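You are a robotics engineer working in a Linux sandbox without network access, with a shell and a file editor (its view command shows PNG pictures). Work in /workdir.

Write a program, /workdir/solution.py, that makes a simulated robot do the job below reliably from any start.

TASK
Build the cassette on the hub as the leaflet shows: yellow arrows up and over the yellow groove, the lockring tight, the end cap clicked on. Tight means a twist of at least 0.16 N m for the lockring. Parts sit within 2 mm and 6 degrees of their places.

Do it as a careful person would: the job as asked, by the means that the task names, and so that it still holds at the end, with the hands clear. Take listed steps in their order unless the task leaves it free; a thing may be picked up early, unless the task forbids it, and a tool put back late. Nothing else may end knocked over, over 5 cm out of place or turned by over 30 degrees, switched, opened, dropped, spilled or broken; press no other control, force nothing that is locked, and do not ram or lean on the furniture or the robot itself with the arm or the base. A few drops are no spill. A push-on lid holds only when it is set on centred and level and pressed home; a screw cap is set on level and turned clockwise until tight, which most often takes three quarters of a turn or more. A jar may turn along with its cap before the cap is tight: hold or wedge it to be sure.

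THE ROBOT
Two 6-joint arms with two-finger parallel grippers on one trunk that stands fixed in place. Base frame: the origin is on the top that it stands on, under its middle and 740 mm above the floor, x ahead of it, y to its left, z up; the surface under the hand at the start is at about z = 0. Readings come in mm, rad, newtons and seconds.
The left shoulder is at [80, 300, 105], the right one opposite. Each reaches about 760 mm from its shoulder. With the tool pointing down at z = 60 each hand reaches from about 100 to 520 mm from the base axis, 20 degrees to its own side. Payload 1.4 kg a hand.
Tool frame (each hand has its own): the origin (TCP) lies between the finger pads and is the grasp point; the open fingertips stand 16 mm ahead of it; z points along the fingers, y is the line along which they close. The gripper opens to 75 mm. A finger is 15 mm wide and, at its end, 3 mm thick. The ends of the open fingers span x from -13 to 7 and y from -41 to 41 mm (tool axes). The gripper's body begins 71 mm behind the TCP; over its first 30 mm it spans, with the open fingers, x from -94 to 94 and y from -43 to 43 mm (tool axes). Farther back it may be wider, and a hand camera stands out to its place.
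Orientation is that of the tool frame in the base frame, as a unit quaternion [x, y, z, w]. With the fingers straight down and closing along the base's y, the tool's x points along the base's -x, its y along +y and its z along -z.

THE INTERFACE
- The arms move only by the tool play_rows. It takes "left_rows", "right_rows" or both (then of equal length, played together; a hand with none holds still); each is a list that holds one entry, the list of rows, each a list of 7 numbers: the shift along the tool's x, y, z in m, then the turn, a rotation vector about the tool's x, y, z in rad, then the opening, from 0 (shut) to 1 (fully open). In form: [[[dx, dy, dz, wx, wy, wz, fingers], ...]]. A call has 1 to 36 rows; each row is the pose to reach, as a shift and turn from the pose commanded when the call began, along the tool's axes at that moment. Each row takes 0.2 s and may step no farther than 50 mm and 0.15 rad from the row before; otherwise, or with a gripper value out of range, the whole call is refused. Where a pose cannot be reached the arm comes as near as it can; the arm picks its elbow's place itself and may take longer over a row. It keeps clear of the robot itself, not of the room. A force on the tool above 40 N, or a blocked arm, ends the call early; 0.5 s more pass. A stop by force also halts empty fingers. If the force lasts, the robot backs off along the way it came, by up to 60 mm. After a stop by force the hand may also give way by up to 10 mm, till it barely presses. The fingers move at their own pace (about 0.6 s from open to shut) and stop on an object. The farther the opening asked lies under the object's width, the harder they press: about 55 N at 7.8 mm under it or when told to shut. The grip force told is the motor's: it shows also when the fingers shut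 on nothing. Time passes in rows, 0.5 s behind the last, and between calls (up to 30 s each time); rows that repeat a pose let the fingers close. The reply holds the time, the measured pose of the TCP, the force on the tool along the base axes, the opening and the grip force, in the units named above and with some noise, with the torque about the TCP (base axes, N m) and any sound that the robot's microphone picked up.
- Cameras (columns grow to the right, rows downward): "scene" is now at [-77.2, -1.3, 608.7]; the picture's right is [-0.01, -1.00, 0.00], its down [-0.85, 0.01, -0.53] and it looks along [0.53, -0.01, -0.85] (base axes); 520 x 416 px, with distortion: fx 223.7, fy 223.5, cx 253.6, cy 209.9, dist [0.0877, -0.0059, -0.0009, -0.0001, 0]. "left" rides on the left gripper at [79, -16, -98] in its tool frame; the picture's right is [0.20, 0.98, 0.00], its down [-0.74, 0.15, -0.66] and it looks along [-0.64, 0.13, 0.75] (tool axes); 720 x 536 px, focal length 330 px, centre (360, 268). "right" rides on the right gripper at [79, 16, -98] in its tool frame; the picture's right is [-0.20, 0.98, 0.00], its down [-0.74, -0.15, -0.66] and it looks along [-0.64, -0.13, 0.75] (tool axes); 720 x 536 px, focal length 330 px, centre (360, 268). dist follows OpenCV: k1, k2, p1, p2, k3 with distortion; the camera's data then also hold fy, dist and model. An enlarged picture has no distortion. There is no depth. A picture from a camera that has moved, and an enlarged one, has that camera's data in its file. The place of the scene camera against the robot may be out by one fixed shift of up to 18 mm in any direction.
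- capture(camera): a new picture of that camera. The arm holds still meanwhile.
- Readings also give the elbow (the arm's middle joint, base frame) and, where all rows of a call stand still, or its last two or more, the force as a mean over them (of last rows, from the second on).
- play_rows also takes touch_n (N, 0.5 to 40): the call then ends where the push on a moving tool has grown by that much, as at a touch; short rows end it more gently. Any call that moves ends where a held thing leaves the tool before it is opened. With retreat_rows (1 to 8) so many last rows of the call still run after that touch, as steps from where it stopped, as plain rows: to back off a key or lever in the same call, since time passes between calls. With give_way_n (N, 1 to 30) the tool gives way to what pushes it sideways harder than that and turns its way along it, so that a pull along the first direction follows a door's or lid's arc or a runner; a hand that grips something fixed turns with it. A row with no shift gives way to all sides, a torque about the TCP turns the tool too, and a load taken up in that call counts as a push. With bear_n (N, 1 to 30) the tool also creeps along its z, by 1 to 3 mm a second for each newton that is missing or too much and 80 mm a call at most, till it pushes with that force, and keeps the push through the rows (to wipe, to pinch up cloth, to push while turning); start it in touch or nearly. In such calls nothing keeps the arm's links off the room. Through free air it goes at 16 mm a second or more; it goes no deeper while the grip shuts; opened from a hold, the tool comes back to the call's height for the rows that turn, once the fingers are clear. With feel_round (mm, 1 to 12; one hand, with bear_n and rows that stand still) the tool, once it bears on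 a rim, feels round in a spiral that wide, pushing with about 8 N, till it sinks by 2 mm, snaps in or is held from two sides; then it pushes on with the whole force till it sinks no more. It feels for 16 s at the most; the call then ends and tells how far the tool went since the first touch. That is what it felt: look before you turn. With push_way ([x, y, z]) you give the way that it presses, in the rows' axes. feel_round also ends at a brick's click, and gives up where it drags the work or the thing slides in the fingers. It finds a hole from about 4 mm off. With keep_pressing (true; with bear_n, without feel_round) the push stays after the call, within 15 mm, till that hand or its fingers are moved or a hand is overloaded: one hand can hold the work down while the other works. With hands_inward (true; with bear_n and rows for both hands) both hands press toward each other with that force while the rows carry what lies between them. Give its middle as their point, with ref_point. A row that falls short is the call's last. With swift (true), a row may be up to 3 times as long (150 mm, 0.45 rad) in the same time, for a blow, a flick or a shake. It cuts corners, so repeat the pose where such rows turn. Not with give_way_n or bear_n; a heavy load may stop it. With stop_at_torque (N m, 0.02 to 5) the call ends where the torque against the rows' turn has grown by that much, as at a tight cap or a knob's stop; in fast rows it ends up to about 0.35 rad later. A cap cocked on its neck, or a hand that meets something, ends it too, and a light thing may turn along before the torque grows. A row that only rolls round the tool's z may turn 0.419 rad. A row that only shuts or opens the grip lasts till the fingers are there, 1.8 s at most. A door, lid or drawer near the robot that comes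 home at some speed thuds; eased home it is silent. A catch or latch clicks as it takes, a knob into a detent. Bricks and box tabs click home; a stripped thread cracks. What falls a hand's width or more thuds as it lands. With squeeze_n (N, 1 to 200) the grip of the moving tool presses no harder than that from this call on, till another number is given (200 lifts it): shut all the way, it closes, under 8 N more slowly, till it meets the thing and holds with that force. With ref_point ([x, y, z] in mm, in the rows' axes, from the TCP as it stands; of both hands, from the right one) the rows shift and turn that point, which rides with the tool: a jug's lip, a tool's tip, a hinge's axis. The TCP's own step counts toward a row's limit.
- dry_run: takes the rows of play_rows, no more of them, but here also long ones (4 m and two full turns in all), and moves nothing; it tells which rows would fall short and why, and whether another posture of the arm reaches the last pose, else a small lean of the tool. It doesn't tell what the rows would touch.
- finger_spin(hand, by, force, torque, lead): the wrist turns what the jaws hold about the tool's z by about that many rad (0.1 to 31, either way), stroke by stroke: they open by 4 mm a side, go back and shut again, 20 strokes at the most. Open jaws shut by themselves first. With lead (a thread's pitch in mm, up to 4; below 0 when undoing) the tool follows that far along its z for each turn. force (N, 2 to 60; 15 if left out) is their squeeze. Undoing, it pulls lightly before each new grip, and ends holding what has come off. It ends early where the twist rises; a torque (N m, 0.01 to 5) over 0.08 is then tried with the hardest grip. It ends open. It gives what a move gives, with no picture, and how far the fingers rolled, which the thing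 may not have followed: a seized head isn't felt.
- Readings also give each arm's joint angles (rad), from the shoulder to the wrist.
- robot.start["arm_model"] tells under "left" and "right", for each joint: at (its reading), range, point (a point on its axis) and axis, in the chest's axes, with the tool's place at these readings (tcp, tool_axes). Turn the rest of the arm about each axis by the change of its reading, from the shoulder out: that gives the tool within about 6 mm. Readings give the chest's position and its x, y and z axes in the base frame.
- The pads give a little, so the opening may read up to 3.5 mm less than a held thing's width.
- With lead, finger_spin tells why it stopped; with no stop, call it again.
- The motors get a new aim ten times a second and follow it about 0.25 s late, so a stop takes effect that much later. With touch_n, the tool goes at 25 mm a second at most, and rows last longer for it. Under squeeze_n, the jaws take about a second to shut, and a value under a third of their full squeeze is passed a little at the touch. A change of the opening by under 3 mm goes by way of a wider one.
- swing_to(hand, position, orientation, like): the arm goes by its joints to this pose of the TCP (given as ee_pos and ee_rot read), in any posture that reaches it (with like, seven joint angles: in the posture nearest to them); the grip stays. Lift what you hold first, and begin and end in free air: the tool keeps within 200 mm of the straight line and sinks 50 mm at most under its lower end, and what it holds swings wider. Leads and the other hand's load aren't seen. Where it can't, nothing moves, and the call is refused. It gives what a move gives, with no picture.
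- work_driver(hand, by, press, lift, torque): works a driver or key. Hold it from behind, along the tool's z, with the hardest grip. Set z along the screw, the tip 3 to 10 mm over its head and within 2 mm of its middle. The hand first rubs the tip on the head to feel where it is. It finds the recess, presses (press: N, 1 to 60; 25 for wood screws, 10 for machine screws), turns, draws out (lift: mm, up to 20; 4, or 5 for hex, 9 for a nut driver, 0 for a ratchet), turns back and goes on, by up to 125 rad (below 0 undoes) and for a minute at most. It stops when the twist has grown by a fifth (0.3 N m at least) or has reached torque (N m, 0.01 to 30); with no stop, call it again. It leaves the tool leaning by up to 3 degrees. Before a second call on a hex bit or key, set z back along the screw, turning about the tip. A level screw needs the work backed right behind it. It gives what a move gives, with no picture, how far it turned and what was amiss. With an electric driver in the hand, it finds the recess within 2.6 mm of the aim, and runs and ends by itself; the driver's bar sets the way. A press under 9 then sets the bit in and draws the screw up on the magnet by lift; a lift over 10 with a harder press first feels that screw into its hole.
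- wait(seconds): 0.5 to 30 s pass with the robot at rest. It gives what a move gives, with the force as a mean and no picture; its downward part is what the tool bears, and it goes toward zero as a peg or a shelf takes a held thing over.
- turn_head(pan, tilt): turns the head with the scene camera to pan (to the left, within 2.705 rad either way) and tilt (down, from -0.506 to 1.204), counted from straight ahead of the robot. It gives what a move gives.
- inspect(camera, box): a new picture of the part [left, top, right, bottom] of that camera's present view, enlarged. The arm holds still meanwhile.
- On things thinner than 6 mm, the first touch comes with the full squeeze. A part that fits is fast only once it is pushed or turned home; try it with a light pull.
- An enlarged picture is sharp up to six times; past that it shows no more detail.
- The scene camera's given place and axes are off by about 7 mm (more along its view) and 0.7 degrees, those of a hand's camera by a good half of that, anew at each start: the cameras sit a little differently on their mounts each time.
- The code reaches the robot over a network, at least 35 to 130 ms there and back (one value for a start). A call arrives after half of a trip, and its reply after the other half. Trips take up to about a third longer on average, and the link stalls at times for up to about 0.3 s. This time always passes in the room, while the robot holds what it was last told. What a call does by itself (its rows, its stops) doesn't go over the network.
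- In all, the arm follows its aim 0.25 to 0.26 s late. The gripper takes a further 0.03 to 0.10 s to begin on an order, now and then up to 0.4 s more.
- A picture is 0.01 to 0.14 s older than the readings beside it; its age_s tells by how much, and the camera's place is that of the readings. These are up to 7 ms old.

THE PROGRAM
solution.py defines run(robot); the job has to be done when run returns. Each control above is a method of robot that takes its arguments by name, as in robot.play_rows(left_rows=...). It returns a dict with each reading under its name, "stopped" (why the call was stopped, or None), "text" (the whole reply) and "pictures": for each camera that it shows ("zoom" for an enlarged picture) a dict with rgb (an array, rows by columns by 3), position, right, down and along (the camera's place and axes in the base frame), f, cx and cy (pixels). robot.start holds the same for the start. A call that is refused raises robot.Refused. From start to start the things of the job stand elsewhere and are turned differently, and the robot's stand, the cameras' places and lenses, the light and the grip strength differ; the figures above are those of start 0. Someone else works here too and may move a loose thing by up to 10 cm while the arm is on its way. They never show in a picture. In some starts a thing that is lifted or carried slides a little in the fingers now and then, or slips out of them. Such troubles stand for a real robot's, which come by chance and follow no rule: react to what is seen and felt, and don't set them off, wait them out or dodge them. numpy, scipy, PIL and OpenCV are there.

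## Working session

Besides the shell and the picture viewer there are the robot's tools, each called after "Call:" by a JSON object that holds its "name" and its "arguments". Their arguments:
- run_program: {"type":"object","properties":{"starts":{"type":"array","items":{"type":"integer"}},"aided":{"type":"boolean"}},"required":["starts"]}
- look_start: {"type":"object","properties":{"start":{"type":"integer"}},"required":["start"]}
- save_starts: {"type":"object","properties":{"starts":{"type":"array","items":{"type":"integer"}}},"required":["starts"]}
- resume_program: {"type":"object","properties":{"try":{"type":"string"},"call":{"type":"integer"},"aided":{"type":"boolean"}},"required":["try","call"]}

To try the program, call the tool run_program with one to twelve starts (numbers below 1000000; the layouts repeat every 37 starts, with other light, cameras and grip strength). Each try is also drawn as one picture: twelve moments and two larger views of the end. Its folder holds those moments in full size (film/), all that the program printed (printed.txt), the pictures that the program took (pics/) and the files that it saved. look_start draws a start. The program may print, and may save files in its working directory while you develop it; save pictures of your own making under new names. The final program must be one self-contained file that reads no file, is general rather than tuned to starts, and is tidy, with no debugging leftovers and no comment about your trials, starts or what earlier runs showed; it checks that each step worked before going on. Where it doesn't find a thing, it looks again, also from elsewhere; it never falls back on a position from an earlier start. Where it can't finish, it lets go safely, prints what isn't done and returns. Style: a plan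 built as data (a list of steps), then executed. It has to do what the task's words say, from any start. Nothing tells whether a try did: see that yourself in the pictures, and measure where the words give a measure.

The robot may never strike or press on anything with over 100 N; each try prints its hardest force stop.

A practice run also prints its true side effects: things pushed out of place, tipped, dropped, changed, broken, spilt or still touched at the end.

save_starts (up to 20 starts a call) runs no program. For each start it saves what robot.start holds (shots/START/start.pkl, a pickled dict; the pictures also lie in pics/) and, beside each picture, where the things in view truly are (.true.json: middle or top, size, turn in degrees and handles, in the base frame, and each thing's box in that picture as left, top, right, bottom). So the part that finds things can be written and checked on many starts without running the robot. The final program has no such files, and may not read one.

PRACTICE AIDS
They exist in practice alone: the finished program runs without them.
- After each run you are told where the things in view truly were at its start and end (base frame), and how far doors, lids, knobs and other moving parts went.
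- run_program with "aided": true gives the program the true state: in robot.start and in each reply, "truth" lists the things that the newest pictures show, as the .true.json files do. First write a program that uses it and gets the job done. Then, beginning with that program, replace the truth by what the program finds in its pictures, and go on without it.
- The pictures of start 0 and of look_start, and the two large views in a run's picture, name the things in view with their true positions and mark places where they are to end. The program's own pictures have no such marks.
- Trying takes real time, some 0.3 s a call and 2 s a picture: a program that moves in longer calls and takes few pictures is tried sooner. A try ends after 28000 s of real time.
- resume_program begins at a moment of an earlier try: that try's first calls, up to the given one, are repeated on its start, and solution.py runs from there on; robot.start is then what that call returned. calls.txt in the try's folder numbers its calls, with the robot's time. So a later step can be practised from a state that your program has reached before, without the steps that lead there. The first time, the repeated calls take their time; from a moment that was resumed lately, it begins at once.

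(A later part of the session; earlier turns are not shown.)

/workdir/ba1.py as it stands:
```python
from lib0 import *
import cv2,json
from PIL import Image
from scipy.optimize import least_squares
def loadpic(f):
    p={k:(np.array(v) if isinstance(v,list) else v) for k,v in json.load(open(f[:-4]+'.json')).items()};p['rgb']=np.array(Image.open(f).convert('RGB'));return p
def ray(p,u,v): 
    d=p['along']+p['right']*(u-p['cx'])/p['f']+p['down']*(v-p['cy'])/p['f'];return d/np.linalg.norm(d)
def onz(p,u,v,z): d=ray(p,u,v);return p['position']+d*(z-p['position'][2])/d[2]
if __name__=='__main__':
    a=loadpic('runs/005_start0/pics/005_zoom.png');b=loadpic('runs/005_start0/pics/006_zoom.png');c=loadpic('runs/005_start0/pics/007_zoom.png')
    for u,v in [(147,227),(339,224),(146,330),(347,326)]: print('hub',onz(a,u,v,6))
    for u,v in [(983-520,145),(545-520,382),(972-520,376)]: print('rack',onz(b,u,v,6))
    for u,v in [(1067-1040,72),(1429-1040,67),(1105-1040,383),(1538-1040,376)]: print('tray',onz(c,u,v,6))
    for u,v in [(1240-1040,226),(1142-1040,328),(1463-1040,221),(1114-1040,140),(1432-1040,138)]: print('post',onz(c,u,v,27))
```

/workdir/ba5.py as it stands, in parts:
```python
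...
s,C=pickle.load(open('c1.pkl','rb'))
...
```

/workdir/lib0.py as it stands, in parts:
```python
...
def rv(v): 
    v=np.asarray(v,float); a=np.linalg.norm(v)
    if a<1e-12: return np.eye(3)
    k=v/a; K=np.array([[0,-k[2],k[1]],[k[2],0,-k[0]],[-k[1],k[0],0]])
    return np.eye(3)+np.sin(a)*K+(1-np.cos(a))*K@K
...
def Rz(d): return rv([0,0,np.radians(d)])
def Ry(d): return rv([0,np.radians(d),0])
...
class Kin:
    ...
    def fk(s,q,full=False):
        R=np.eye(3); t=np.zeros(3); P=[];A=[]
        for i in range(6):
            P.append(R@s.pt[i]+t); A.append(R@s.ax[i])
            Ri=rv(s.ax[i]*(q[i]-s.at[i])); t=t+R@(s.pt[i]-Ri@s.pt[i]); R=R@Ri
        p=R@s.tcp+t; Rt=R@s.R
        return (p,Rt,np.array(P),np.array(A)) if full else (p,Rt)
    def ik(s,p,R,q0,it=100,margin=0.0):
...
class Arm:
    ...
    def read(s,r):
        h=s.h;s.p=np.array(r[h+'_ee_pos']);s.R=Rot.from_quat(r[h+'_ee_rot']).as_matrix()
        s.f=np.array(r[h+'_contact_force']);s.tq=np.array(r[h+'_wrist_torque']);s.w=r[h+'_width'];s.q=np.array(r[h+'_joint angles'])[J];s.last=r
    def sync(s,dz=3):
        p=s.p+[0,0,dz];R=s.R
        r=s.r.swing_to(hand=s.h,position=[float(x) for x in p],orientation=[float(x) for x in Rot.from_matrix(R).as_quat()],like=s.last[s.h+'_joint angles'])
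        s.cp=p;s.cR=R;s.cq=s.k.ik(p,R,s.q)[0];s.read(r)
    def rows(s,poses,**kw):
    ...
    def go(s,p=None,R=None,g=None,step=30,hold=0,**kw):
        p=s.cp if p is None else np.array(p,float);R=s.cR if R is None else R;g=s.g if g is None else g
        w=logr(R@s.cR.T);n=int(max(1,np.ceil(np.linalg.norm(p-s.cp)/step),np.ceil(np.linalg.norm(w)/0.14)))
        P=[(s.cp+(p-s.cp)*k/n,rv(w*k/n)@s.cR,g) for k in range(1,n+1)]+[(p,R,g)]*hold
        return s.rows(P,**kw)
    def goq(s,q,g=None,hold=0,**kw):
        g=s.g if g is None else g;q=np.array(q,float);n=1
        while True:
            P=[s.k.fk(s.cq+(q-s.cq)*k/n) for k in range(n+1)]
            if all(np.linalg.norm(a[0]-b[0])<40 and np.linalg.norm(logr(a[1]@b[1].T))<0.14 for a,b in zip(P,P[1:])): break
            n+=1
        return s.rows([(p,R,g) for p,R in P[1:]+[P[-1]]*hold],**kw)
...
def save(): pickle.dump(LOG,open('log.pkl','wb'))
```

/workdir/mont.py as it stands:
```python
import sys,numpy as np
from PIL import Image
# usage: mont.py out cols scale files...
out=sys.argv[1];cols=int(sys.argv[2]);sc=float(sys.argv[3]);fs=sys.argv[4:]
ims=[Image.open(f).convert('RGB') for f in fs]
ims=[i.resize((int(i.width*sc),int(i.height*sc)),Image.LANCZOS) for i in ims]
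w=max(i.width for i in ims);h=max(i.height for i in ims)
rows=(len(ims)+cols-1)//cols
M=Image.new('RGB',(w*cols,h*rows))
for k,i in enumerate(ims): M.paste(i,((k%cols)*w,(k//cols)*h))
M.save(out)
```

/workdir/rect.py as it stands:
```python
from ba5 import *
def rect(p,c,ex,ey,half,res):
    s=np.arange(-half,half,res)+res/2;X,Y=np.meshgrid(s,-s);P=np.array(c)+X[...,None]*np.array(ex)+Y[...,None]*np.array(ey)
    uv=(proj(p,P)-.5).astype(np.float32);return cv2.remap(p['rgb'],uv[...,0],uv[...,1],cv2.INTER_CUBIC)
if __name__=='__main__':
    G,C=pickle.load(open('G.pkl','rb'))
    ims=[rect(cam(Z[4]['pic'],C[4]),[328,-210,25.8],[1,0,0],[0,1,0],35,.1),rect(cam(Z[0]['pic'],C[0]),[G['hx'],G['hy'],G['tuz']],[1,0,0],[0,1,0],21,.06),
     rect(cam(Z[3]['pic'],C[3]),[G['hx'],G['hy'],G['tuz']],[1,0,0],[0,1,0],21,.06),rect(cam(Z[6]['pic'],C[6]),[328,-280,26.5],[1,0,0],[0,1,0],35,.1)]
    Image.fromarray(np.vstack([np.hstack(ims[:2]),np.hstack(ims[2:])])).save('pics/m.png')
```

View /workdir/pics/m.png

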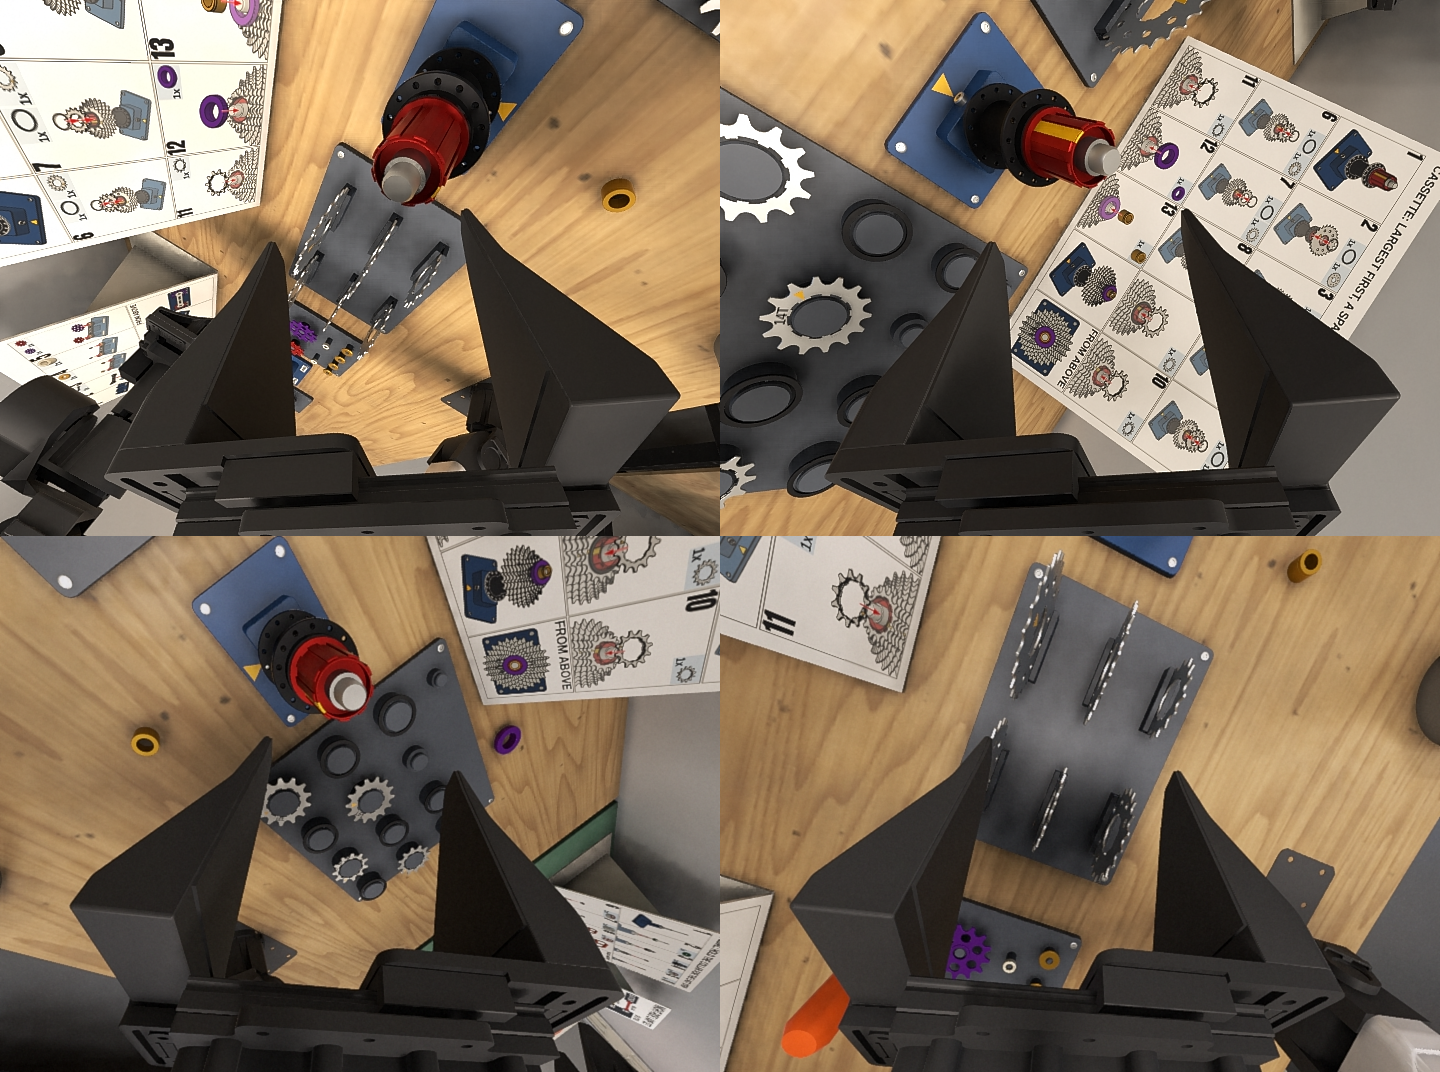

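```bash
cd /workdir; cat > t2.py <<'E'
from lib0 import *
import glob,cv2
from PIL import Image
L=pickle.load(open('runs/009_start0/log.pkl','rb'))
for l in L[:2]: print({k:(v if k!='rgb' else v.shape) for k,v in l['pic'].items()})
np.set_printoptions(precision=4)
for h in('right','left'):
    M=[];I=[]
    for f in sorted(glob.glob('shots/*/start.pkl')):
        s=pickle.load(open(f,'rb'));p=s['pictures'][h];R=Rot.from_quat(s[h+'_ee_rot']).as_matrix()
        M.append(np.r_[R.T@(p['position']-s[h+'_ee_pos']),R.T@p['right'],R.T@p['along'],p['f'],p['cx'],p['cy'],s[h+'_width']]);I.append(p['rgb'])
    M=np.array(M);print(h,M.mean(0),'\n',M.std(0))
    m=np.median(np.array(I),0).astype(np.uint8);Image.fromarray(m).save(f'pics/mean_{h}.png')
    c=np.vstack([np.hstack([cv2.resize(I[k*8+j][180:330,230:530] if h=='right' else I[k*8+j][180:330,190:490],None,fx=.6,fy=.6) for j in range(8)]) for k in range(4)]);Image.fromarray(c).save(f'pics/tips_{h}.png')
E
python t2.py; python mont.py pics/m.png 2 1 pics/mean_right.png pics/mean_left.png; ls runs/010_start0/pics runs/011_start0/pics
```

```text
{'position': array([ 344.8, -113.4,  275.5]), 'right': array([-0.85, -0.35, -0.39]), 'down': array([-0.52,  0.51,  0.68]), 'along': array([-0.04,  0.78, -0.62]), 'f': 330.4, 'cx': 360.0, 'cy': 268.0, 'age_s': 0.04, 'rgb': (536, 720, 3)}
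{'position': array([ 344.8, -113.4,  275.5]), 'right': array([-0.85, -0.35, -0.39]), 'down': array([-0.52,  0.51,  0.68]), 'along': array([-0.04,  0.78, -0.62]), 'f': 1155.8, 'cx': 122.3, 'cy': 673.8, 'age_s': 0.05, 'rgb': (536, 720, 3)}
right [ 78.7414  16.2596 -98.5323  -0.2029   0.9792   0.0001  -0.6431  -0.1334   0.7541 330.4    360.     268.      74.99  ] 
 [0.7202 0.7101 0.3406 0.0013 0.0003 0.0013 0.0008 0.0012 0.0007 0.     0.     0.     0.0583]
left [ 78.6528 -16.3269 -98.0773   0.2031   0.9792  -0.0004  -0.6428   0.1336   0.7543 330.4    360.     268.      74.99  ] 
 [0.5571 0.4942 0.1781 0.0011 0.0002 0.0014 0.0009 0.0012 0.0007 0.     0.     0.     0.0583]
runs/010_start0/pics:
000_left.json
000_left.png
000_right.json
000_right.png
000_scene.json
000_scene.png
008_zoom.json
008_zoom.png
009_left.json
009_left.png
012_zoom.json
012_zoom.png
013_left.json
013_left.png
014_zoom.json
014_zoom.png
015_zoom.json
015_zoom.png
017_zoom.json
017_zoom.png
020_zoom.json
020_zoom.png
021_zoom.json
021_zoom.png

runs/011_start0/pics:
000_left.json
000_left.png
000_right.json
000_right.png
000_scene.json
000_scene.png
```

View /workdir/pics/m.png

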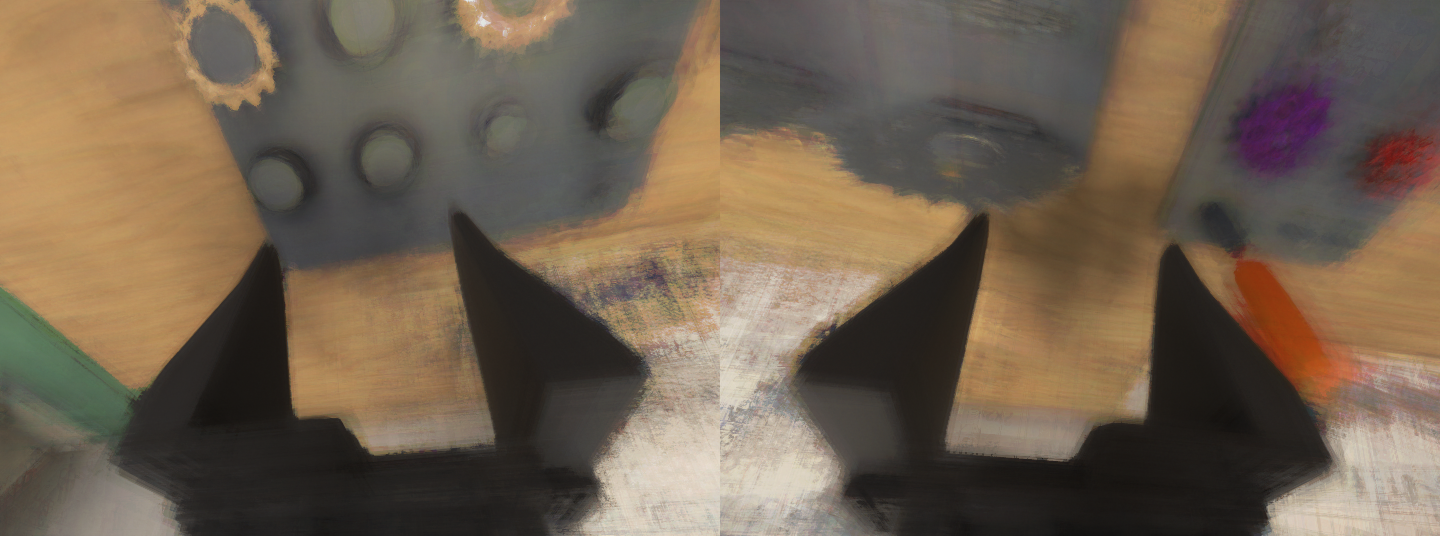

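```bash
cd /workdir; python mont.py pics/m.png 3 0.7 runs/010_start0/pics/0{08,12,14,15,17,20,21}_zoom.png runs/010_start0/pics/0{09,13}_left.png
```

```text
(no output)
```

View /workdir/pics/m.png

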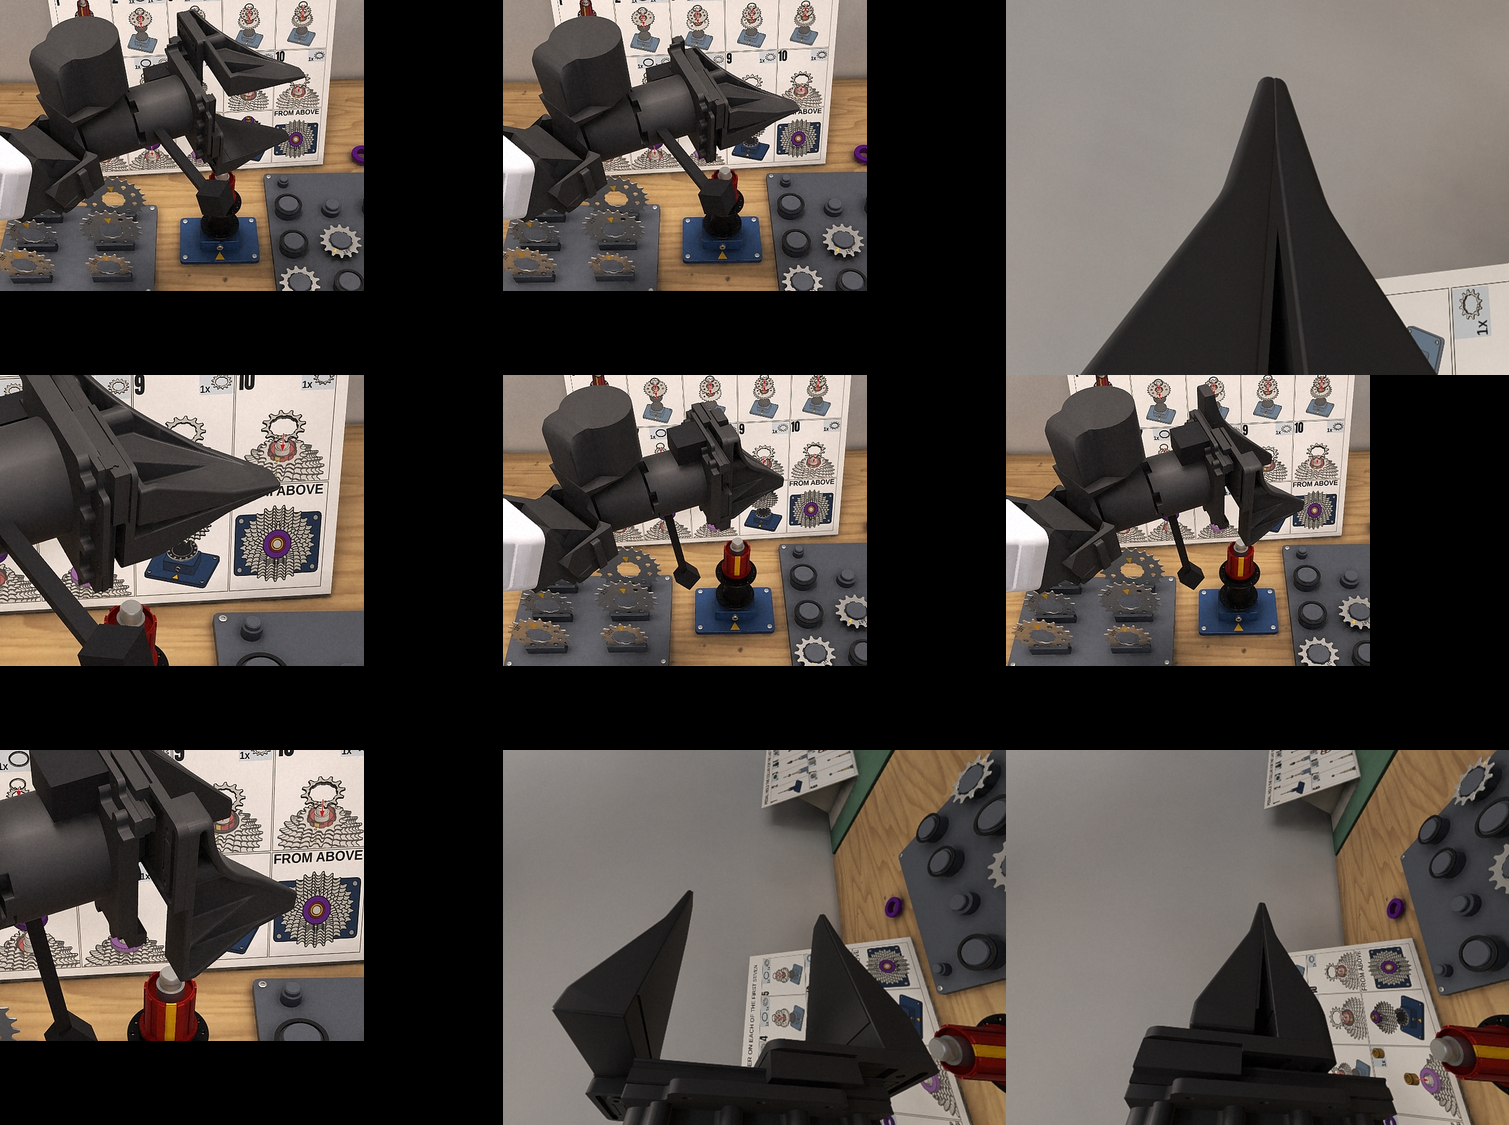

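```bash
cd /workdir; cat > t3.py <<'E'
from lib0 import *
import glob,cv2
from PIL import Image
from scipy.optimize import least_squares
# average darkness mask
acc=[]
for h in('right','left'):
    for f in sorted(glob.glob('shots/*/start.pkl')):
        s=pickle.load(open(f,'rb'));im=s['pictures'][h]['rgb'].astype(np.float32).mean(2)
        if h=='left': im=im[:,::-1]
        acc.append(im)
A=np.array(acc)
def mask(im):
    d=np.median(im[300:340,245:275]);return (cv2.GaussianBlur(im,(0,0),.7)<d*1.5+9).astype(np.float32)
M=np.array([mask(a) for a in A]);m=M.mean(0)
Image.fromarray((m*255).astype(np.uint8)).crop((150,170,650,450)).resize((1500,840)).save('pics/m.png')
np.save('fm.npy',m)
for v in range(200,400,6):
    r=m[v];x=np.nonzero((r[1:]>.5)!=(r[:-1]>.5))[0];print(v+.5,[round(float(i+.5+(.5-r[i])/(r[i+1]-r[i])),1) for i in x])
E
python t3.py
```

```text
200.5 []
206.5 []
212.5 []
218.5 [453.5, 466.9]
224.5 [454.1, 472.3]
230.5 [454.2, 477.5]
236.5 [454.7, 482.5]
242.5 [455.0, 487.5]
248.5 [260.5, 274.3, 455.2, 493.5]
254.5 [256.7, 277.1, 456.5, 501.0]
260.5 [252.9, 279.3, 457.4, 508.8]
266.5 [249.1, 280.1, 458.5, 517.2]
272.5 [245.3, 281.1, 459.5, 525.8]
278.5 [241.3, 282.0, 461.0, 533.7]
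284.5 [237.8, 281.9, 462.3, 541.5]
290.5 [232.9, 282.7, 463.8, 550.5]
296.5 [228.2, 283.1, 464.8, 559.5]
302.5 [222.3, 284.0, 466.4, 566.5]
308.5 [217.5, 284.5, 467.5, 574.5]
314.5 [211.8, 284.6, 468.9, 582.8]
320.5 [206.5, 285.5, 470.2, 590.5]
326.5 [201.9, 285.5, 471.5, 599.5]
332.5 [196.2, 285.7, 472.9, 608.1]
338.5 [190.0, 286.3, 474.3, 614.3]
344.5 [185.2, 286.4, 475.4, 621.2]
350.5 [179.7, 287.0, 476.8, 628.5]
356.5 [174.2, 287.3, 478.1, 635.0]
362.5 [169.0, 287.5, 479.4, 637.5]
368.5 [163.5, 287.9, 481.0, 638.5]
374.5 [159.3, 288.6, 482.1, 634.5]
380.5 [153.8, 288.8, 483.8, 621.5, 621.5, 624.5]
386.5 [149.5, 289.1, 485.1, 574.0]
392.5 [145.3, 146.5, 146.5, 289.6, 486.4, 551.5]
398.5 [141.2, 290.0, 487.8, 548.5]
```

View /workdir/pics/m.png

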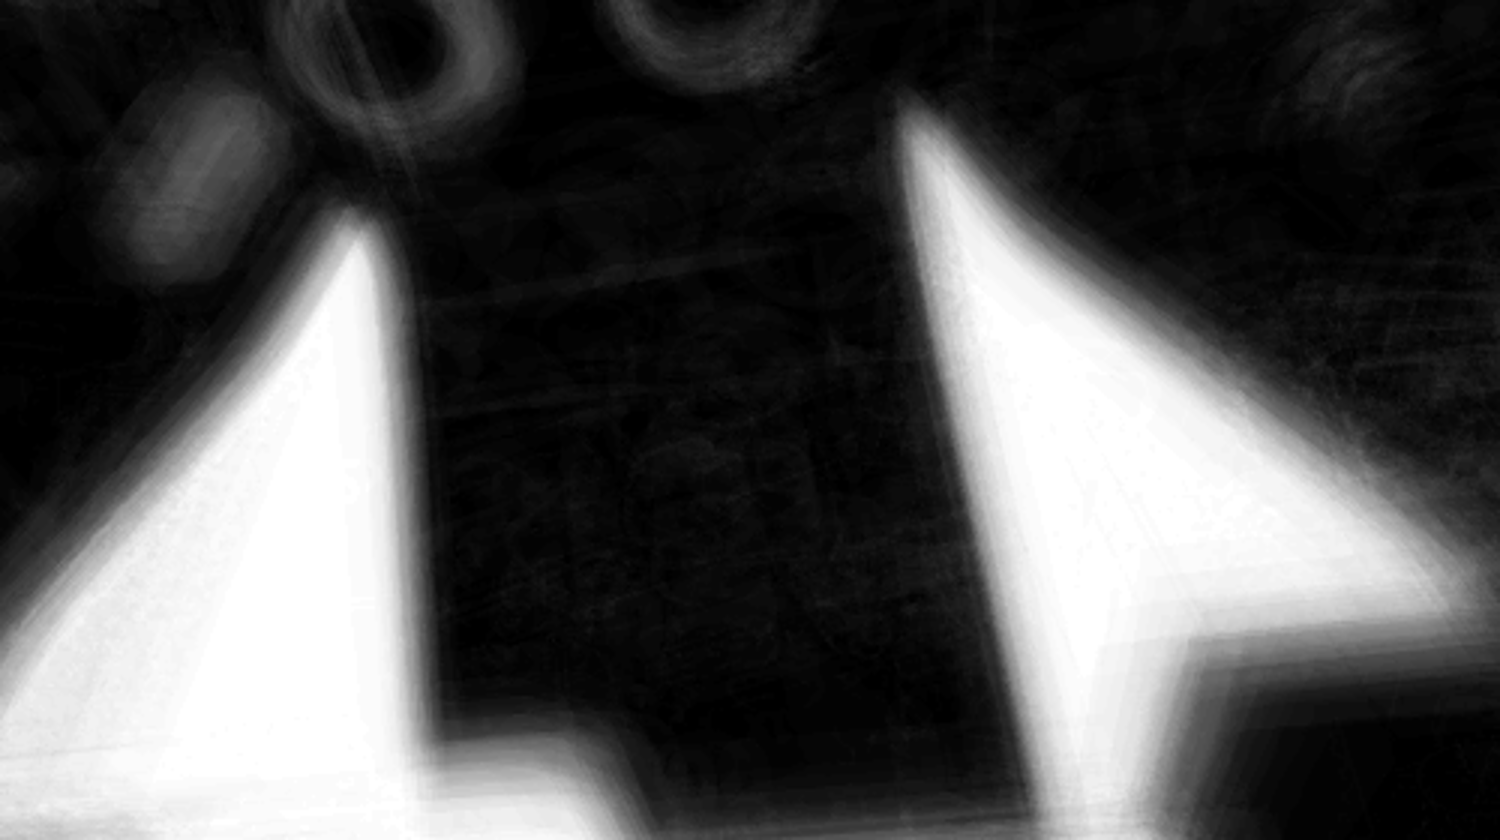

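```bash
cd /workdir; cat > t4.py <<'E'
from lib0 import *
import cv2
from PIL import Image
from scipy.optimize import least_squares
from scipy.ndimage import map_coordinates as mc
from skimage import measure
E
cat > t4.py <<'E'
from lib0 import *
import cv2
from PIL import Image
from scipy.optimize import least_squares
from scipy.ndimage import map_coordinates as mc
m=np.load('fm.npy')
right=np.array([-.2030,.9792,0]);along=np.array([-.6430,-.1335,.7542]);down=np.cross(along,right);C=np.array([78.7,16.3,-98.3]);Rm=np.c_[right,down,along]
def pr(P,d=np.zeros(6)):
    X=(P-C-d[:3])@(rv(d[3:])@Rm);return X[...,:2]/X[...,2:]*330.4+[360,268]
im=np.array(Image.open('runs/010_start0/pics/009_left.png').convert('RGB')).astype(np.float32).mean(2)[:,::-1].copy()
def sil(img,lev,d,angs):
    out=[]
    for a in angs:
        y=np.arange(-90,90,.05);P=C+np.array([-np.sin(a),0,np.cos(a)])*140+0*y[:,None];P[:,1]=y
        uv=pr(P,d)-.5;v=mc(img,[uv[:,1],uv[:,0]],order=1)-lev;i=np.nonzero(v[1:]*v[:-1]<0)[0];out.append(y[i])
    return out
angs=np.radians(np.arange(33,56,1.))
S=sil(m,.5,np.zeros(6),angs)
def tri(a,y1,y2):
    t=2*C[1]/((2*C[1])-(y1+y2))   # mirror symmetric
    return np.array([C[0]-np.sin(a)*140*t,C[1]+(y2-C[1])*t,C[2]+np.cos(a)*140*t])
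for a,s in zip(angs,S):
    if len(s)==4: print(round(np.degrees(a),1),s,'inner',tri(a,s[1],s[2]),'outer',tri(a,s[0],s[3]))
    else: print(round(np.degrees(a),1),s)
for a,s in zip(angs,sil(im,75,np.zeros(6),angs)): print(round(np.degrees(a),1),s)
E
python t4.py
```

```text
33.0 []
34.0 [-44.6  -40.9   39.8   40.65] inner [ 2.97 39.03 13.98] outer [ 8.87 38.02  5.22]
35.0 [-47.1  -38.4   38.7   43.95] inner [-2.35 38.91 17.45] outer [ 5.47 41.51  6.28]
36.0 [-49.35 -37.9   38.55  45.55] inner [-5.26 39.   17.27] outer [ 5.   42.5   3.14]
37.0 [-51.7  -37.55  38.45  47.  ] inner [-7.95 39.08 16.68] outer [ 5.06 43.13 -0.58]
38.0 [-54.05 -37.6   38.05  48.4 ] inner [-8.7  38.35 13.57] outer [ 5.24 43.66 -4.27]
39.0 [-56.45 -37.6   37.9   49.95] inner [-10.22  38.1   11.51] outer [ 5.24 44.36 -7.59]
40.0 [-58.6  -37.65  37.7   51.25] inner [-11.43  37.73   9.11] outer [  5.27  44.82 -10.78]
41.0 [-61.5  -37.95  37.85  53.3 ] inner [-12.87  37.78   7.04] outer [  5.31  45.86 -13.88]
42.0 [-64.45 -38.    37.75  55.4 ] inner [-14.27  37.59   4.95] outer [  5.38  46.9  -16.87]
43.0 [-67.7  -38.3   37.95  57.65] inner [-15.77  37.72   3.  ] outer [  5.72  47.91 -20.04]
44.0 [-70.6 -38.2  38.   60. ] inner [-17.96  37.87   1.79] outer [  5.31  49.28 -22.3 ]
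45.0 [-73.5  -38.25  38.    62.4 ] inner [-19.54  37.83  -0.06] outer [  4.85  50.69 -24.45]
46.0 [-76.7  -38.5   38.15  64.65] inner [-20.94  37.92  -2.08] outer [  5.17  51.6  -27.29]
47.0 [-79.5 -38.7  38.4  66.7] inner [-22.76  38.2   -3.69] outer [  5.18  52.49 -29.74]
48.0 [-82.7  -38.75  38.45  69.  ] inner [-24.39  38.25  -5.48] outer [  5.44  53.41 -32.34]
49.0 [-85.95 -38.9   38.55  71.2 ] inner [-25.84  38.31  -7.43] outer [  5.95  54.1  -35.06]
50.0 [-88.9  -39.05  38.55  74.1 ] inner [-26.93  38.21  -9.67] outer [  4.94  56.05 -36.41]
51.0 [-39.05  38.7   75.7 ]
52.0 [-39.2   38.75  77.8 ]
53.0 [-39.15  38.85  79.95]
54.0 [-39.2   38.85  82.  ]
55.0 [-39.25  38.85  84.35]
33.0 [-56.85 -56.5  -47.25 -40.45  37.15  42.1 ]
34.0 [-58.15 -56.05 -49.8  -39.9   36.9   43.6 ]
35.0 [-58.9  -57.9  -57.7  -57.05 -52.25 -39.15  36.65  45.1 ]
36.0 [-59.45 -57.6  -54.85 -38.75  36.6   46.6 ]
37.0 [-59.45 -39.05  36.7   48.05]
38.0 [-84.95 -60.05 -39.1   36.7   49.55]
39.0 [-89.65 -89.6  -87.65 -87.55 -85.85 -80.15 -79.4  -77.6  -61.8  -39.3   36.8   51.2 ]
40.0 [-88.8  -88.45 -87.25 -86.6  -85.55 -85.35 -83.75 -82.75 -82.3  -78.3  -64.85 -39.4   36.85  53.4 ]
41.0 [-89.85 -85.95 -85.9  -80.7  -79.2  -68.35 -39.5   36.9   55.8 ]
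42.0 [-87.65 -85.9  -85.35 -85.15 -84.5  -71.4  -39.95  36.95  58.15]
43.0 [-87.6  -86.25 -84.95 -82.35 -79.7  -74.65 -39.8   36.95  60.5 ]
44.0 [-89.6  -87.7  -85.65 -85.1  -84.75 -83.65 -83.25 -82.65 -82.15 -81.65 -81.   -80.7  -80.35 -77.85 -40.15  37.15  62.85]
45.0 [-89.45 -88.7  -87.5  -86.95 -86.05 -85.6  -84.8  -84.65 -81.75 -81.4  -81.05 -40.2   37.3   65.2 ]
46.0 [-87.65 -87.35 -86.1  -85.95 -84.9  -40.45  37.35  67.5 ]
47.0 [-40.7  -35.2  -34.95 -29.7  -29.6  -23.8  -23.75  37.5   69.8 ]
48.0 [-40.65 -33.2  -32.6  -31.85 -31.75 -31.   -27.4  -23.75 -23.35  37.65  72.05]
49.0 [-40.8  -34.4  -34.3  -33.05 -32.85 -30.65 -27.85 -24.95 -24.5  -23.6  -23.4   37.75  74.35]
50.0 [-40.95 -34.35 -33.95  37.85  76.55]
51.0 [-39.7  38.   78.8]
52.0 [-40.    38.    81.05]
53.0 [-41.   38.2  83.2]
54.0 [-40.9  -15.4  -14.65 -13.75 -12.8  -12.3  -11.7   -7.15  -6.9   38.2   85.35]
55.0 [-40.8   38.3   87.55]
```

```bash
mkdir -p /workdir/src /workdir/old; cd /workdir; mv ba*.py c1.pkl V.pkl obs.pkl kin.py t1.py t2.py t3.py t4.py eng.py rect.py old/ 2>/dev/null; cp old/ba1.py old/eng.py . 
cat > src/a_math.py <<'E'
"""Builds a cassette on a hub with two soft, roughly calibrated arms.

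One Kalman filter holds the errors of the arms and cameras and the places of all things. Every
picture is matched against the outlines of those things and corrects the filter. The job is the
list PLAN at the end of this file. Lengths are in mm, poses are 4 x 4 matrices in the base frame.
"""
import cv2
import numpy as np
from scipy.spatial.transform import Rotation


class Trouble(Exception):
    """A step did not work."""


# ------------------------------------------------------------------------------------ geometry

def frame(position=(0, 0, 0), turn=(0, 0, 0)):
    T = np.eye(4)
    T[:3, :3] = Rotation.from_rotvec(turn).as_matrix()
    T[:3, 3] = position
    return T


def shift(x, y, z):
    T = np.eye(4)
    T[:3, 3] = x, y, z
    return T


def hinge(axis, angle):
    """Turns about one of the coordinate axes, for an array of angles in rad."""
    i, j = (axis + 1) % 3, (axis + 2) % 3
    T = np.zeros(np.shape(angle) + (4, 4))
    T[..., axis, axis] = T[..., 3, 3] = 1
    T[..., i, i] = T[..., j, j] = np.cos(angle)
    T[..., j, i] = np.sin(angle)
    T[..., i, j] = -np.sin(angle)
    return T


def rx(degrees):
    return hinge(0, np.radians(degrees))


def ry(degrees):
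    return hinge(1, np.radians(degrees))


def rz(degrees):
    return hinge(2, np.radians(degrees))


def inv(T):
    return np.linalg.inv(T)


def apply(T, points):
    return np.asarray(points, float) @ np.swapaxes(T[..., :3, :3], -1, -2) + (
        T[:3, 3] if T.ndim == 2 else T[..., None, :3, 3])


def offset(A, B):
    """Shift and rotation vector that lead from pose A to pose B, in the axes of A."""
    D = inv(A) @ B
    return np.r_[D[:3, 3], Rotation.from_matrix(D[:3, :3]).as_rotvec()]


def between(A, B, part):
    d = offset(A, B) * part
    return A @ frame(d[:3], d[3:])


def adjoint(T):
    """Carries a small motion (shift, turn) from the frame T into the frame that T is given in."""
    A = np.zeros((6, 6))
    A[:3, :3] = A[3:, 3:] = T[:3, :3]
    A[:3, 3:] = np.cross(T[:3, 3], T[:3, :3].T).T
    return A


def norm(v):
    return np.linalg.norm(v, axis=-1)


def unit(v):
    return v / np.maximum(norm(v), 1e-9)[..., None]


def wrap(angle, period=360.0):
    return (angle + period / 2) % period - period / 2


def grid(*axes):
    return np.stack(np.meshgrid(*axes, indexing="ij"), -1).reshape(-1, len(axes)).astype(float)


def spread(mm, degrees):
    """Standard deviations of a pose."""
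    return np.r_[np.broadcast_to(mm, 3), np.radians(np.broadcast_to(degrees, 3))]


# ---------------------------------------------------------------------------------- kinematics

JOINTS = [0, 1, 3, 4, 5, 6]
LOW = np.array([-2.583, -1.535, 0.035, -1.535, 0.035, -2.059])
HIGH = np.array([3.019, 2.059, 3.054, 1.535, 3.106, 2.059])
AXES = [2, 1, 1, 1, 2, 0]
REST = np.array([0, 0, np.pi / 2, 0, np.pi / 2, 0])
FLANGE = shift(166.3, 0, -44.05) @ ry(90)
DOWN = ry(180)
MASSES = [(1, 1.2, (0, 0, 132)), (2, 1.0, (125, 0, 50)), (3, 0.45, (60, 0, 0)),
          (4, 0.4, (20, 0, 0)), (5, 0.6, (85, 0, -10))]


def senses(side):
    return np.array([side, 1, 1, 1, -side, side])


def links(side, q):
    """Frames of the six links and of the tool; side is 1 for the right arm and -1 for the left."""
    steps = [(59.8, -300 * side, 0), (20, 0, 105.1), (0, 0, 264), (245, 0, 60), (74, 0, 0), (0, 0, 0)]
    angles = (np.asarray(q) - REST) * senses(side)
    T, frames = np.eye(4), []
    for j, step in enumerate(steps):
        T = T @ shift(*step) @ hinge(AXES[j], angles[..., j])
        frames.append(T)
    return np.stack(frames + [T @ FLANGE], -3)


def forward(side, q):
    return links(side, q)[..., 6, :, :]


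def inverse(side, T):
    """Joint angles for tool poses, and the room that they leave to the limits (negative: none)."""
    wrist = (T @ [44.05, 0, -166.3, 1])[..., :3] - [59.8, -300 * side, 105.1]
    swing = np.arctan2(wrist[..., 1], wrist[..., 0])
    local = hinge(2, -swing) @ T
    pitch = np.arctan2(-local[..., 2, 2], local[..., 0, 2])
    yaw = np.arccos(np.clip(side * local[..., 1, 2], -1, 1))
    out = norm(wrist[..., :2]) - 20 - 74 * np.cos(pitch)
    up = wrist[..., 2] + 74 * np.sin(pitch)
    upper, lower = 264.0, np.hypot(245, 60)
    cosine = (out ** 2 + up ** 2 - upper ** 2 - lower ** 2) / (2 * upper * lower)
    bend = np.arccos(np.clip(cosine, -1, 1))
    shoulder = np.arctan2(out, up) - np.arctan2(lower * np.sin(bend), upper + lower * np.cos(bend))
    elbow = bend + np.arctan2(60, 245)
    rest = hinge(2, side * (yaw - np.pi / 2)) @ hinge(1, -pitch) @ local @ ry(-90)
    roll = side * np.arctan2(rest[..., 2, 1], rest[..., 1, 1])
    q = np.stack([side * swing, shoulder, elbow, wrap(pitch - shoulder - elbow + np.pi / 2, 2 * np.pi), yaw, roll], -1)
    room = np.minimum(np.minimum(q - LOW, HIGH - q).min(-1), bend - 0.25)
    return q, np.where(np.abs(cosine) < 1, room, -1.0)


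def joint_motions(side, frames):
    """The small motion (shift at the origin, turn) that a unit turn of each joint makes."""
    axes = frames[np.arange(6), :3, AXES] * senses(side)[:, None]
    return np.vstack([np.cross(frames[:6, :3, 3], axes).T, axes.T])


def weight_torques(side, q):
    """Rough torques of the arm's own weight on its joints, in N m."""
    frames = links(side, q)
    motions, torques = joint_motions(side, frames), np.zeros(6)
    for link, mass, centre in MASSES:
        rise = motions[2] + np.cross(motions[3:].T, apply(frames[link], centre))[:, 2]
        torques[:link + 1] -= 0.00981 * mass * rise[:link + 1]
    return torques
E
cat > t.py <<'E'
exec(open('src/a_math.py').read())
import pickle,glob
np.set_printoptions(precision=3,suppress=True,linewidth=150)
L=pickle.load(open('runs/009_start0/log.pkl','rb'))
for l in L[::2]:
    sd=1 if l['hand']=='right' else -1
    T=np.eye(4);T[:3,:3]=l['R'];T[:3,3]=l['p']
    p=l['pic'];C=np.eye(4);C[:3]=np.c_[p['right'],p['down'],p['along'],p['position']]
    print(offset(T,forward(sd,l['q']))[:3],1000*(inverse(sd,T)[0]-l['q']).round(4),(inv(T)@C)[:3,3],weight_torques(sd,l['q']).round(1))
for k in (0,1,4,8,12,22):
    s=pickle.load(open(f'shots/{k}/start.pkl','rb'));print(k,s['head pan, tilt'],s['right_ee_pos'],s['left_ee_pos'],s['chest position'],s['pictures']['scene']['position'],s['pictures']['scene']['f'],s['pictures']['scene']['rgb'].shape,np.array(s['arm_model']['right']['range'])[:,0])
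E
python t.py
```

```text
[0.261 0.565 0.348] [-257.5  -67.6   86.4  -32.8 -103.4 -236. ] [ 78.     16.913 -99.117] [ 0.   6.8  5.4  0.6 -0.1  0. ]
[0.373 0.322 0.005] [-190.7 -236.9  413.  -150.1  -60.7 -183.8] [ 78.506  17.51  -98.575] [0.  7.9 5.  0.5 0.  0. ]
[-0.427  0.734  0.139] [-283.9 -108.8   78.1  -32.8 -174.4 -231.1] [ 76.742  16.684 -99.173] [ 0.   5.6  5.7  0.9 -0.2  0. ]
[ 0.33   0.026 -0.039] [ 309.3 -191.   165.3  -54.8  196.   251.9] [ 79.652  16.734 -98.737] [ 0.   4.4  5.7  0.9  0.2 -0. ]
[-0.114 -0.103 -0.067] [-284.1 -167.8  -46.5  -12.2  -53.5 -357.4] [ 78.185  16.324 -99.348] [ 0.   4.2  5.   0.1 -0.4  0. ]
[ 0.452 -0.279  0.152] [-203.3 -285.5  286.9   32.7  -42.5 -200.7] [ 79.452  16.685 -98.919] [ 0.   3.8  5.   0.3  0.1 -0. ]
[ 0.195  0.19  -0.081] [-236.3 -185.8  129.2  -22.9  -20.5 -247.5] [ 78.843  17.281 -99.066] [ 0.   6.6  4.9  0.  -0.2  0. ]
[-0.033 -0.354 -0.49 ] [-226.3 -123.   137.9  -57.1  -66.5 -221.9] [ 79.224 -16.238 -98.054] [ 0.   8.1  5.   0.4 -0.2  0. ]
[-0.204 -0.554  0.08 ] [-288.9  116.3 -167.8   62.7 -176.5 -229.3] [ 80.566 -17.672 -98.027] [ 0.   4.4  5.8  1.  -0.1  0. ]
[-0.306 -0.047 -0.45 ] [-151.9 -306.7  355.  -125.7  -73.8 -155.2] [ 78.92  -15.986 -98.149] [ 0.   6.6  5.5  0.6 -0.3  0. ]
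[-0.01  -0.16  -0.479] [ 504.1  -56.9 -112.4  -60.4  235.7  500.2] [ 78.163 -16.622 -98.212] [ 0.   1.2  5.3  0.5  0.3 -0. ]
[ 0.272  0.247 -0.268] [ 267.9   64.1 -242.6   13.7   37.2  314.9] [ 78.138 -16.824 -98.422] [0.  4.3 5.  0.1 0.4 0. ]
[ 0.092 -0.364 -0.28 ] [-254.    14.4 -166.4   32.8  -24.7 -279.8] [ 79.361 -16.893 -97.708] [ 0.   5.9  4.9  0.1 -0.3  0. ]
0 [-0.016, 1.012] [398.3, -296.4, 119.1] [397.6, 298.1, 111.9] [-0.2, -0.0, 105.1] [-77.2  -1.3 608.7] 223.7 (416, 520, 3) [-2.583 -1.536  0.     0.035 -1.536  0.035 -2.059]
1 [-0.065, 0.927] [398.1, -296.5, 120.0] [397.7, 298.9, 111.3] [0.0, -0.1, 104.9] [-70.5  -5.8 616. ] 205.7 (416, 520, 3) [-2.583 -1.536  0.     0.035 -1.536  0.035 -2.059]
4 [-0.658, 0.81] [159.7, -540.7, 124.5] [397.6, 296.4, 118.9] [0.1, -0.0, 104.9] [-82.3 -60.1 627.1] 240.8 (416, 520, 3) [-2.583 -1.536  0.     0.035 -1.536  0.035 -2.059]
8 [-0.527, 0.901] [189.2, -629.4, 118.8] [392.4, 296.0, 115.3] [-0.0, 0.2, 105.0] [-80.7 -46.1 618.5] 219.9 (416, 520, 3) [-2.583 -1.536  0.     0.035 -1.536  0.035 -2.059]
12 [-0.738, 0.946] [385.6, -221.0, 126.9] [388.4, 219.9, 125.7] [-0.0, -0.0, 104.9] [-94.7 -59.4 614.4] 193.2 (416, 520, 3) [-2.583 -1.536  0.     0.035 -1.536  0.035 -2.059]
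22 [-0.794, 1.075] [397.0, -296.5, 120.9] [397.5, 296.4, 113.6] [-0.1, -0.1, 105.1] [-105.9  -55.   603.6] 230.2 (416, 520, 3) [-2.583 -1.536  0.     0.035 -1.536  0.035 -2.059]
```

```bash
cd /workdir; sed -i 's/T @ \[44.05, 0, -166.3, 1\]/T @ [-44.05, 0, -166.3, 1]/' src/a_math.py; python t.py | head -3; cat lib0.py > solution.py; cat >> solution.py <<'E'
def run(robot):
    A=Arm(robot,'right');A.sync()
    A.goq([A.q[0],0,1.5,1.2,1.57,0])
    p0=np.array([340,-60,190.]);R0=Rz(30)@Ry(-25)@DOWN
    q0,e=A.k.ik(p0,R0,[.7,.3,1.3,1.1,1.57,0]);A.goq(q0,hold=2)
    D=[]
    def rec(tag,pic=True):
        p=None
        if pic:
            p=robot.capture(camera='right')['pictures']['right'];p={k:v for k,v in p.items() if k!='rgb'}
        D.append((tag,A.cp.copy(),A.cR.copy(),{k:v for k,v in A.last.items() if k.startswith('right') or k=='clock'},p))
    rec('first')
    for k in range(4): A.read(robot.wait(seconds=.5));rec('wait')
    for k in range(3): A.go(p0);rec('hold')
    for a in (.2,.4,.6,1,1.5,2,3,4,6): A.go(p0+[a,0,0]);rec('x');A.read(robot.wait(seconds=.5));rec('wait',False)
    for t in range(10):
        d=np.random.default_rng(t).normal(size=3)*6
        A.go(p0+d);A.go(p0);rec('plain',False)
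        A.go(p0+d)
        P=[]
        for k,a in enumerate([.012,.012,-.009,-.009,.006,.006,-.004,-.004,.002,.002,0,0]):
            P.append((*A.k.fk(q0+a*np.array([.5,.5,.5,1.5,1.5,1.5])),1))
        A.rows(P);rec('dither',False)
    pickle.dump(D,open('D.pkl','wb'))
E
```

```text
[0.261 0.565 0.348] [ 0.3  0.6 -2.4  0.1 -0.1  0.6] [ 78.     16.913 -99.117] [ 0.   6.8  5.4  0.6 -0.1  0. ]
[0.373 0.322 0.005] [ 0.4  2.5 -4.2  1.8  0.6 -0.9] [ 78.506  17.51  -98.575] [0.  7.9 5.  0.5 0.  0. ]
[-0.427  0.734  0.139] [-1.3 -0.1 -1.  -1.5  0.2 -0.5] [ 76.742  16.684 -99.173] [ 0.   5.6  5.7  0.9 -0.2  0. ]
```

Call:
{"name": "run_program", "arguments": {"starts": [0]}}

```text
start 0: the program ran to its end; ended at 85 s after 85 calls; force stops 0; side effects: none; picture: runs/013_start0/film.png
truly, at the start (base frame, mm): twenty-five tooth sprocket middle [387.0, 243.0, 61.0], turned 90.0 degrees; cassette spacer middle [256.0, -210.0, 25.0], turned -90.0 degrees; twenty-three tooth sprocket middle [388.0, 128.0, 57.0], turned 90.0 degrees; cassette spacer middle [256.0, -350.0, 25.0], turned -90.0 degrees; twenty-one tooth sprocket middle [333.0, 128.0, 53.0], turned 90.0 degrees; cassette spacer middle [328.0, -140.0, 25.0], turned -90.0 degrees; nineteen tooth sprocket middle [278.0, 243.0, 49.0], turned 90.0 degrees; cassette spacer middle [328.0, -280.0, 25.0], turned -90.0 degrees; seventeen tooth sprocket middle [333.0, 243.0, 44.0], turned 90.0 degrees; cassette spacer middle [400.0, -140.0, 25.0], turned -90.0 degrees; fifteen tooth sprocket middle [278.0, 128.0, 40.0], turned 90.0 degrees; cassette spacer middle [400.0, -280.0, 25.0], turned -90.0 degrees; fourteen tooth sprocket middle [328.0, -210.0, 25.0], turned -122.0 degrees; cassette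 spacer middle [400.0, -350.0, 25.0], turned -90.0 degrees; thirteen tooth sprocket middle [256.0, -140.0, 25.0], turned -99.0 degrees; twelve tooth sprocket middle [328.0, -350.0, 26.0], turned -76.0 degrees
truly, at the end (base frame, mm): twenty-five tooth sprocket middle [387.0, 243.0, 61.0], turned 90.0 degrees; cassette spacer middle [256.0, -210.0, 25.0], turned -90.0 degrees; twenty-three tooth sprocket middle [388.0, 128.0, 57.0], turned 90.0 degrees; cassette spacer middle [256.0, -350.0, 25.0], turned -90.0 degrees; twenty-one tooth sprocket middle [333.0, 128.0, 53.0], turned 90.0 degrees; cassette spacer middle [328.0, -140.0, 25.0], turned -90.0 degrees; nineteen tooth sprocket middle [278.0, 243.0, 49.0], turned 90.0 degrees; cassette spacer middle [328.0, -280.0, 25.0], turned -90.0 degrees; seventeen tooth sprocket middle [333.0, 243.0, 44.0], turned 90.0 degrees; cassette spacer middle [400.0, -140.0, 25.0], turned -90.0 degrees; fifteen tooth sprocket middle [278.0, 128.0, 40.0], turned 90.0 degrees; cassette spacer middle [400.0, -280.0, 25.0], turned -90.0 degrees; fourteen tooth sprocket middle [328.0, -210.0, 25.0], turned -122.0 degrees; cassette spacer middle [400.0, -350.0, 25.0], turned -90.0 degrees; thirteen tooth sprocket middle [256.0, -140.0, 25.0], turned -99.0 degrees; twelve tooth sprocket middle [328.0, -350.0, 26.0], turned -76.0 degrees
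```

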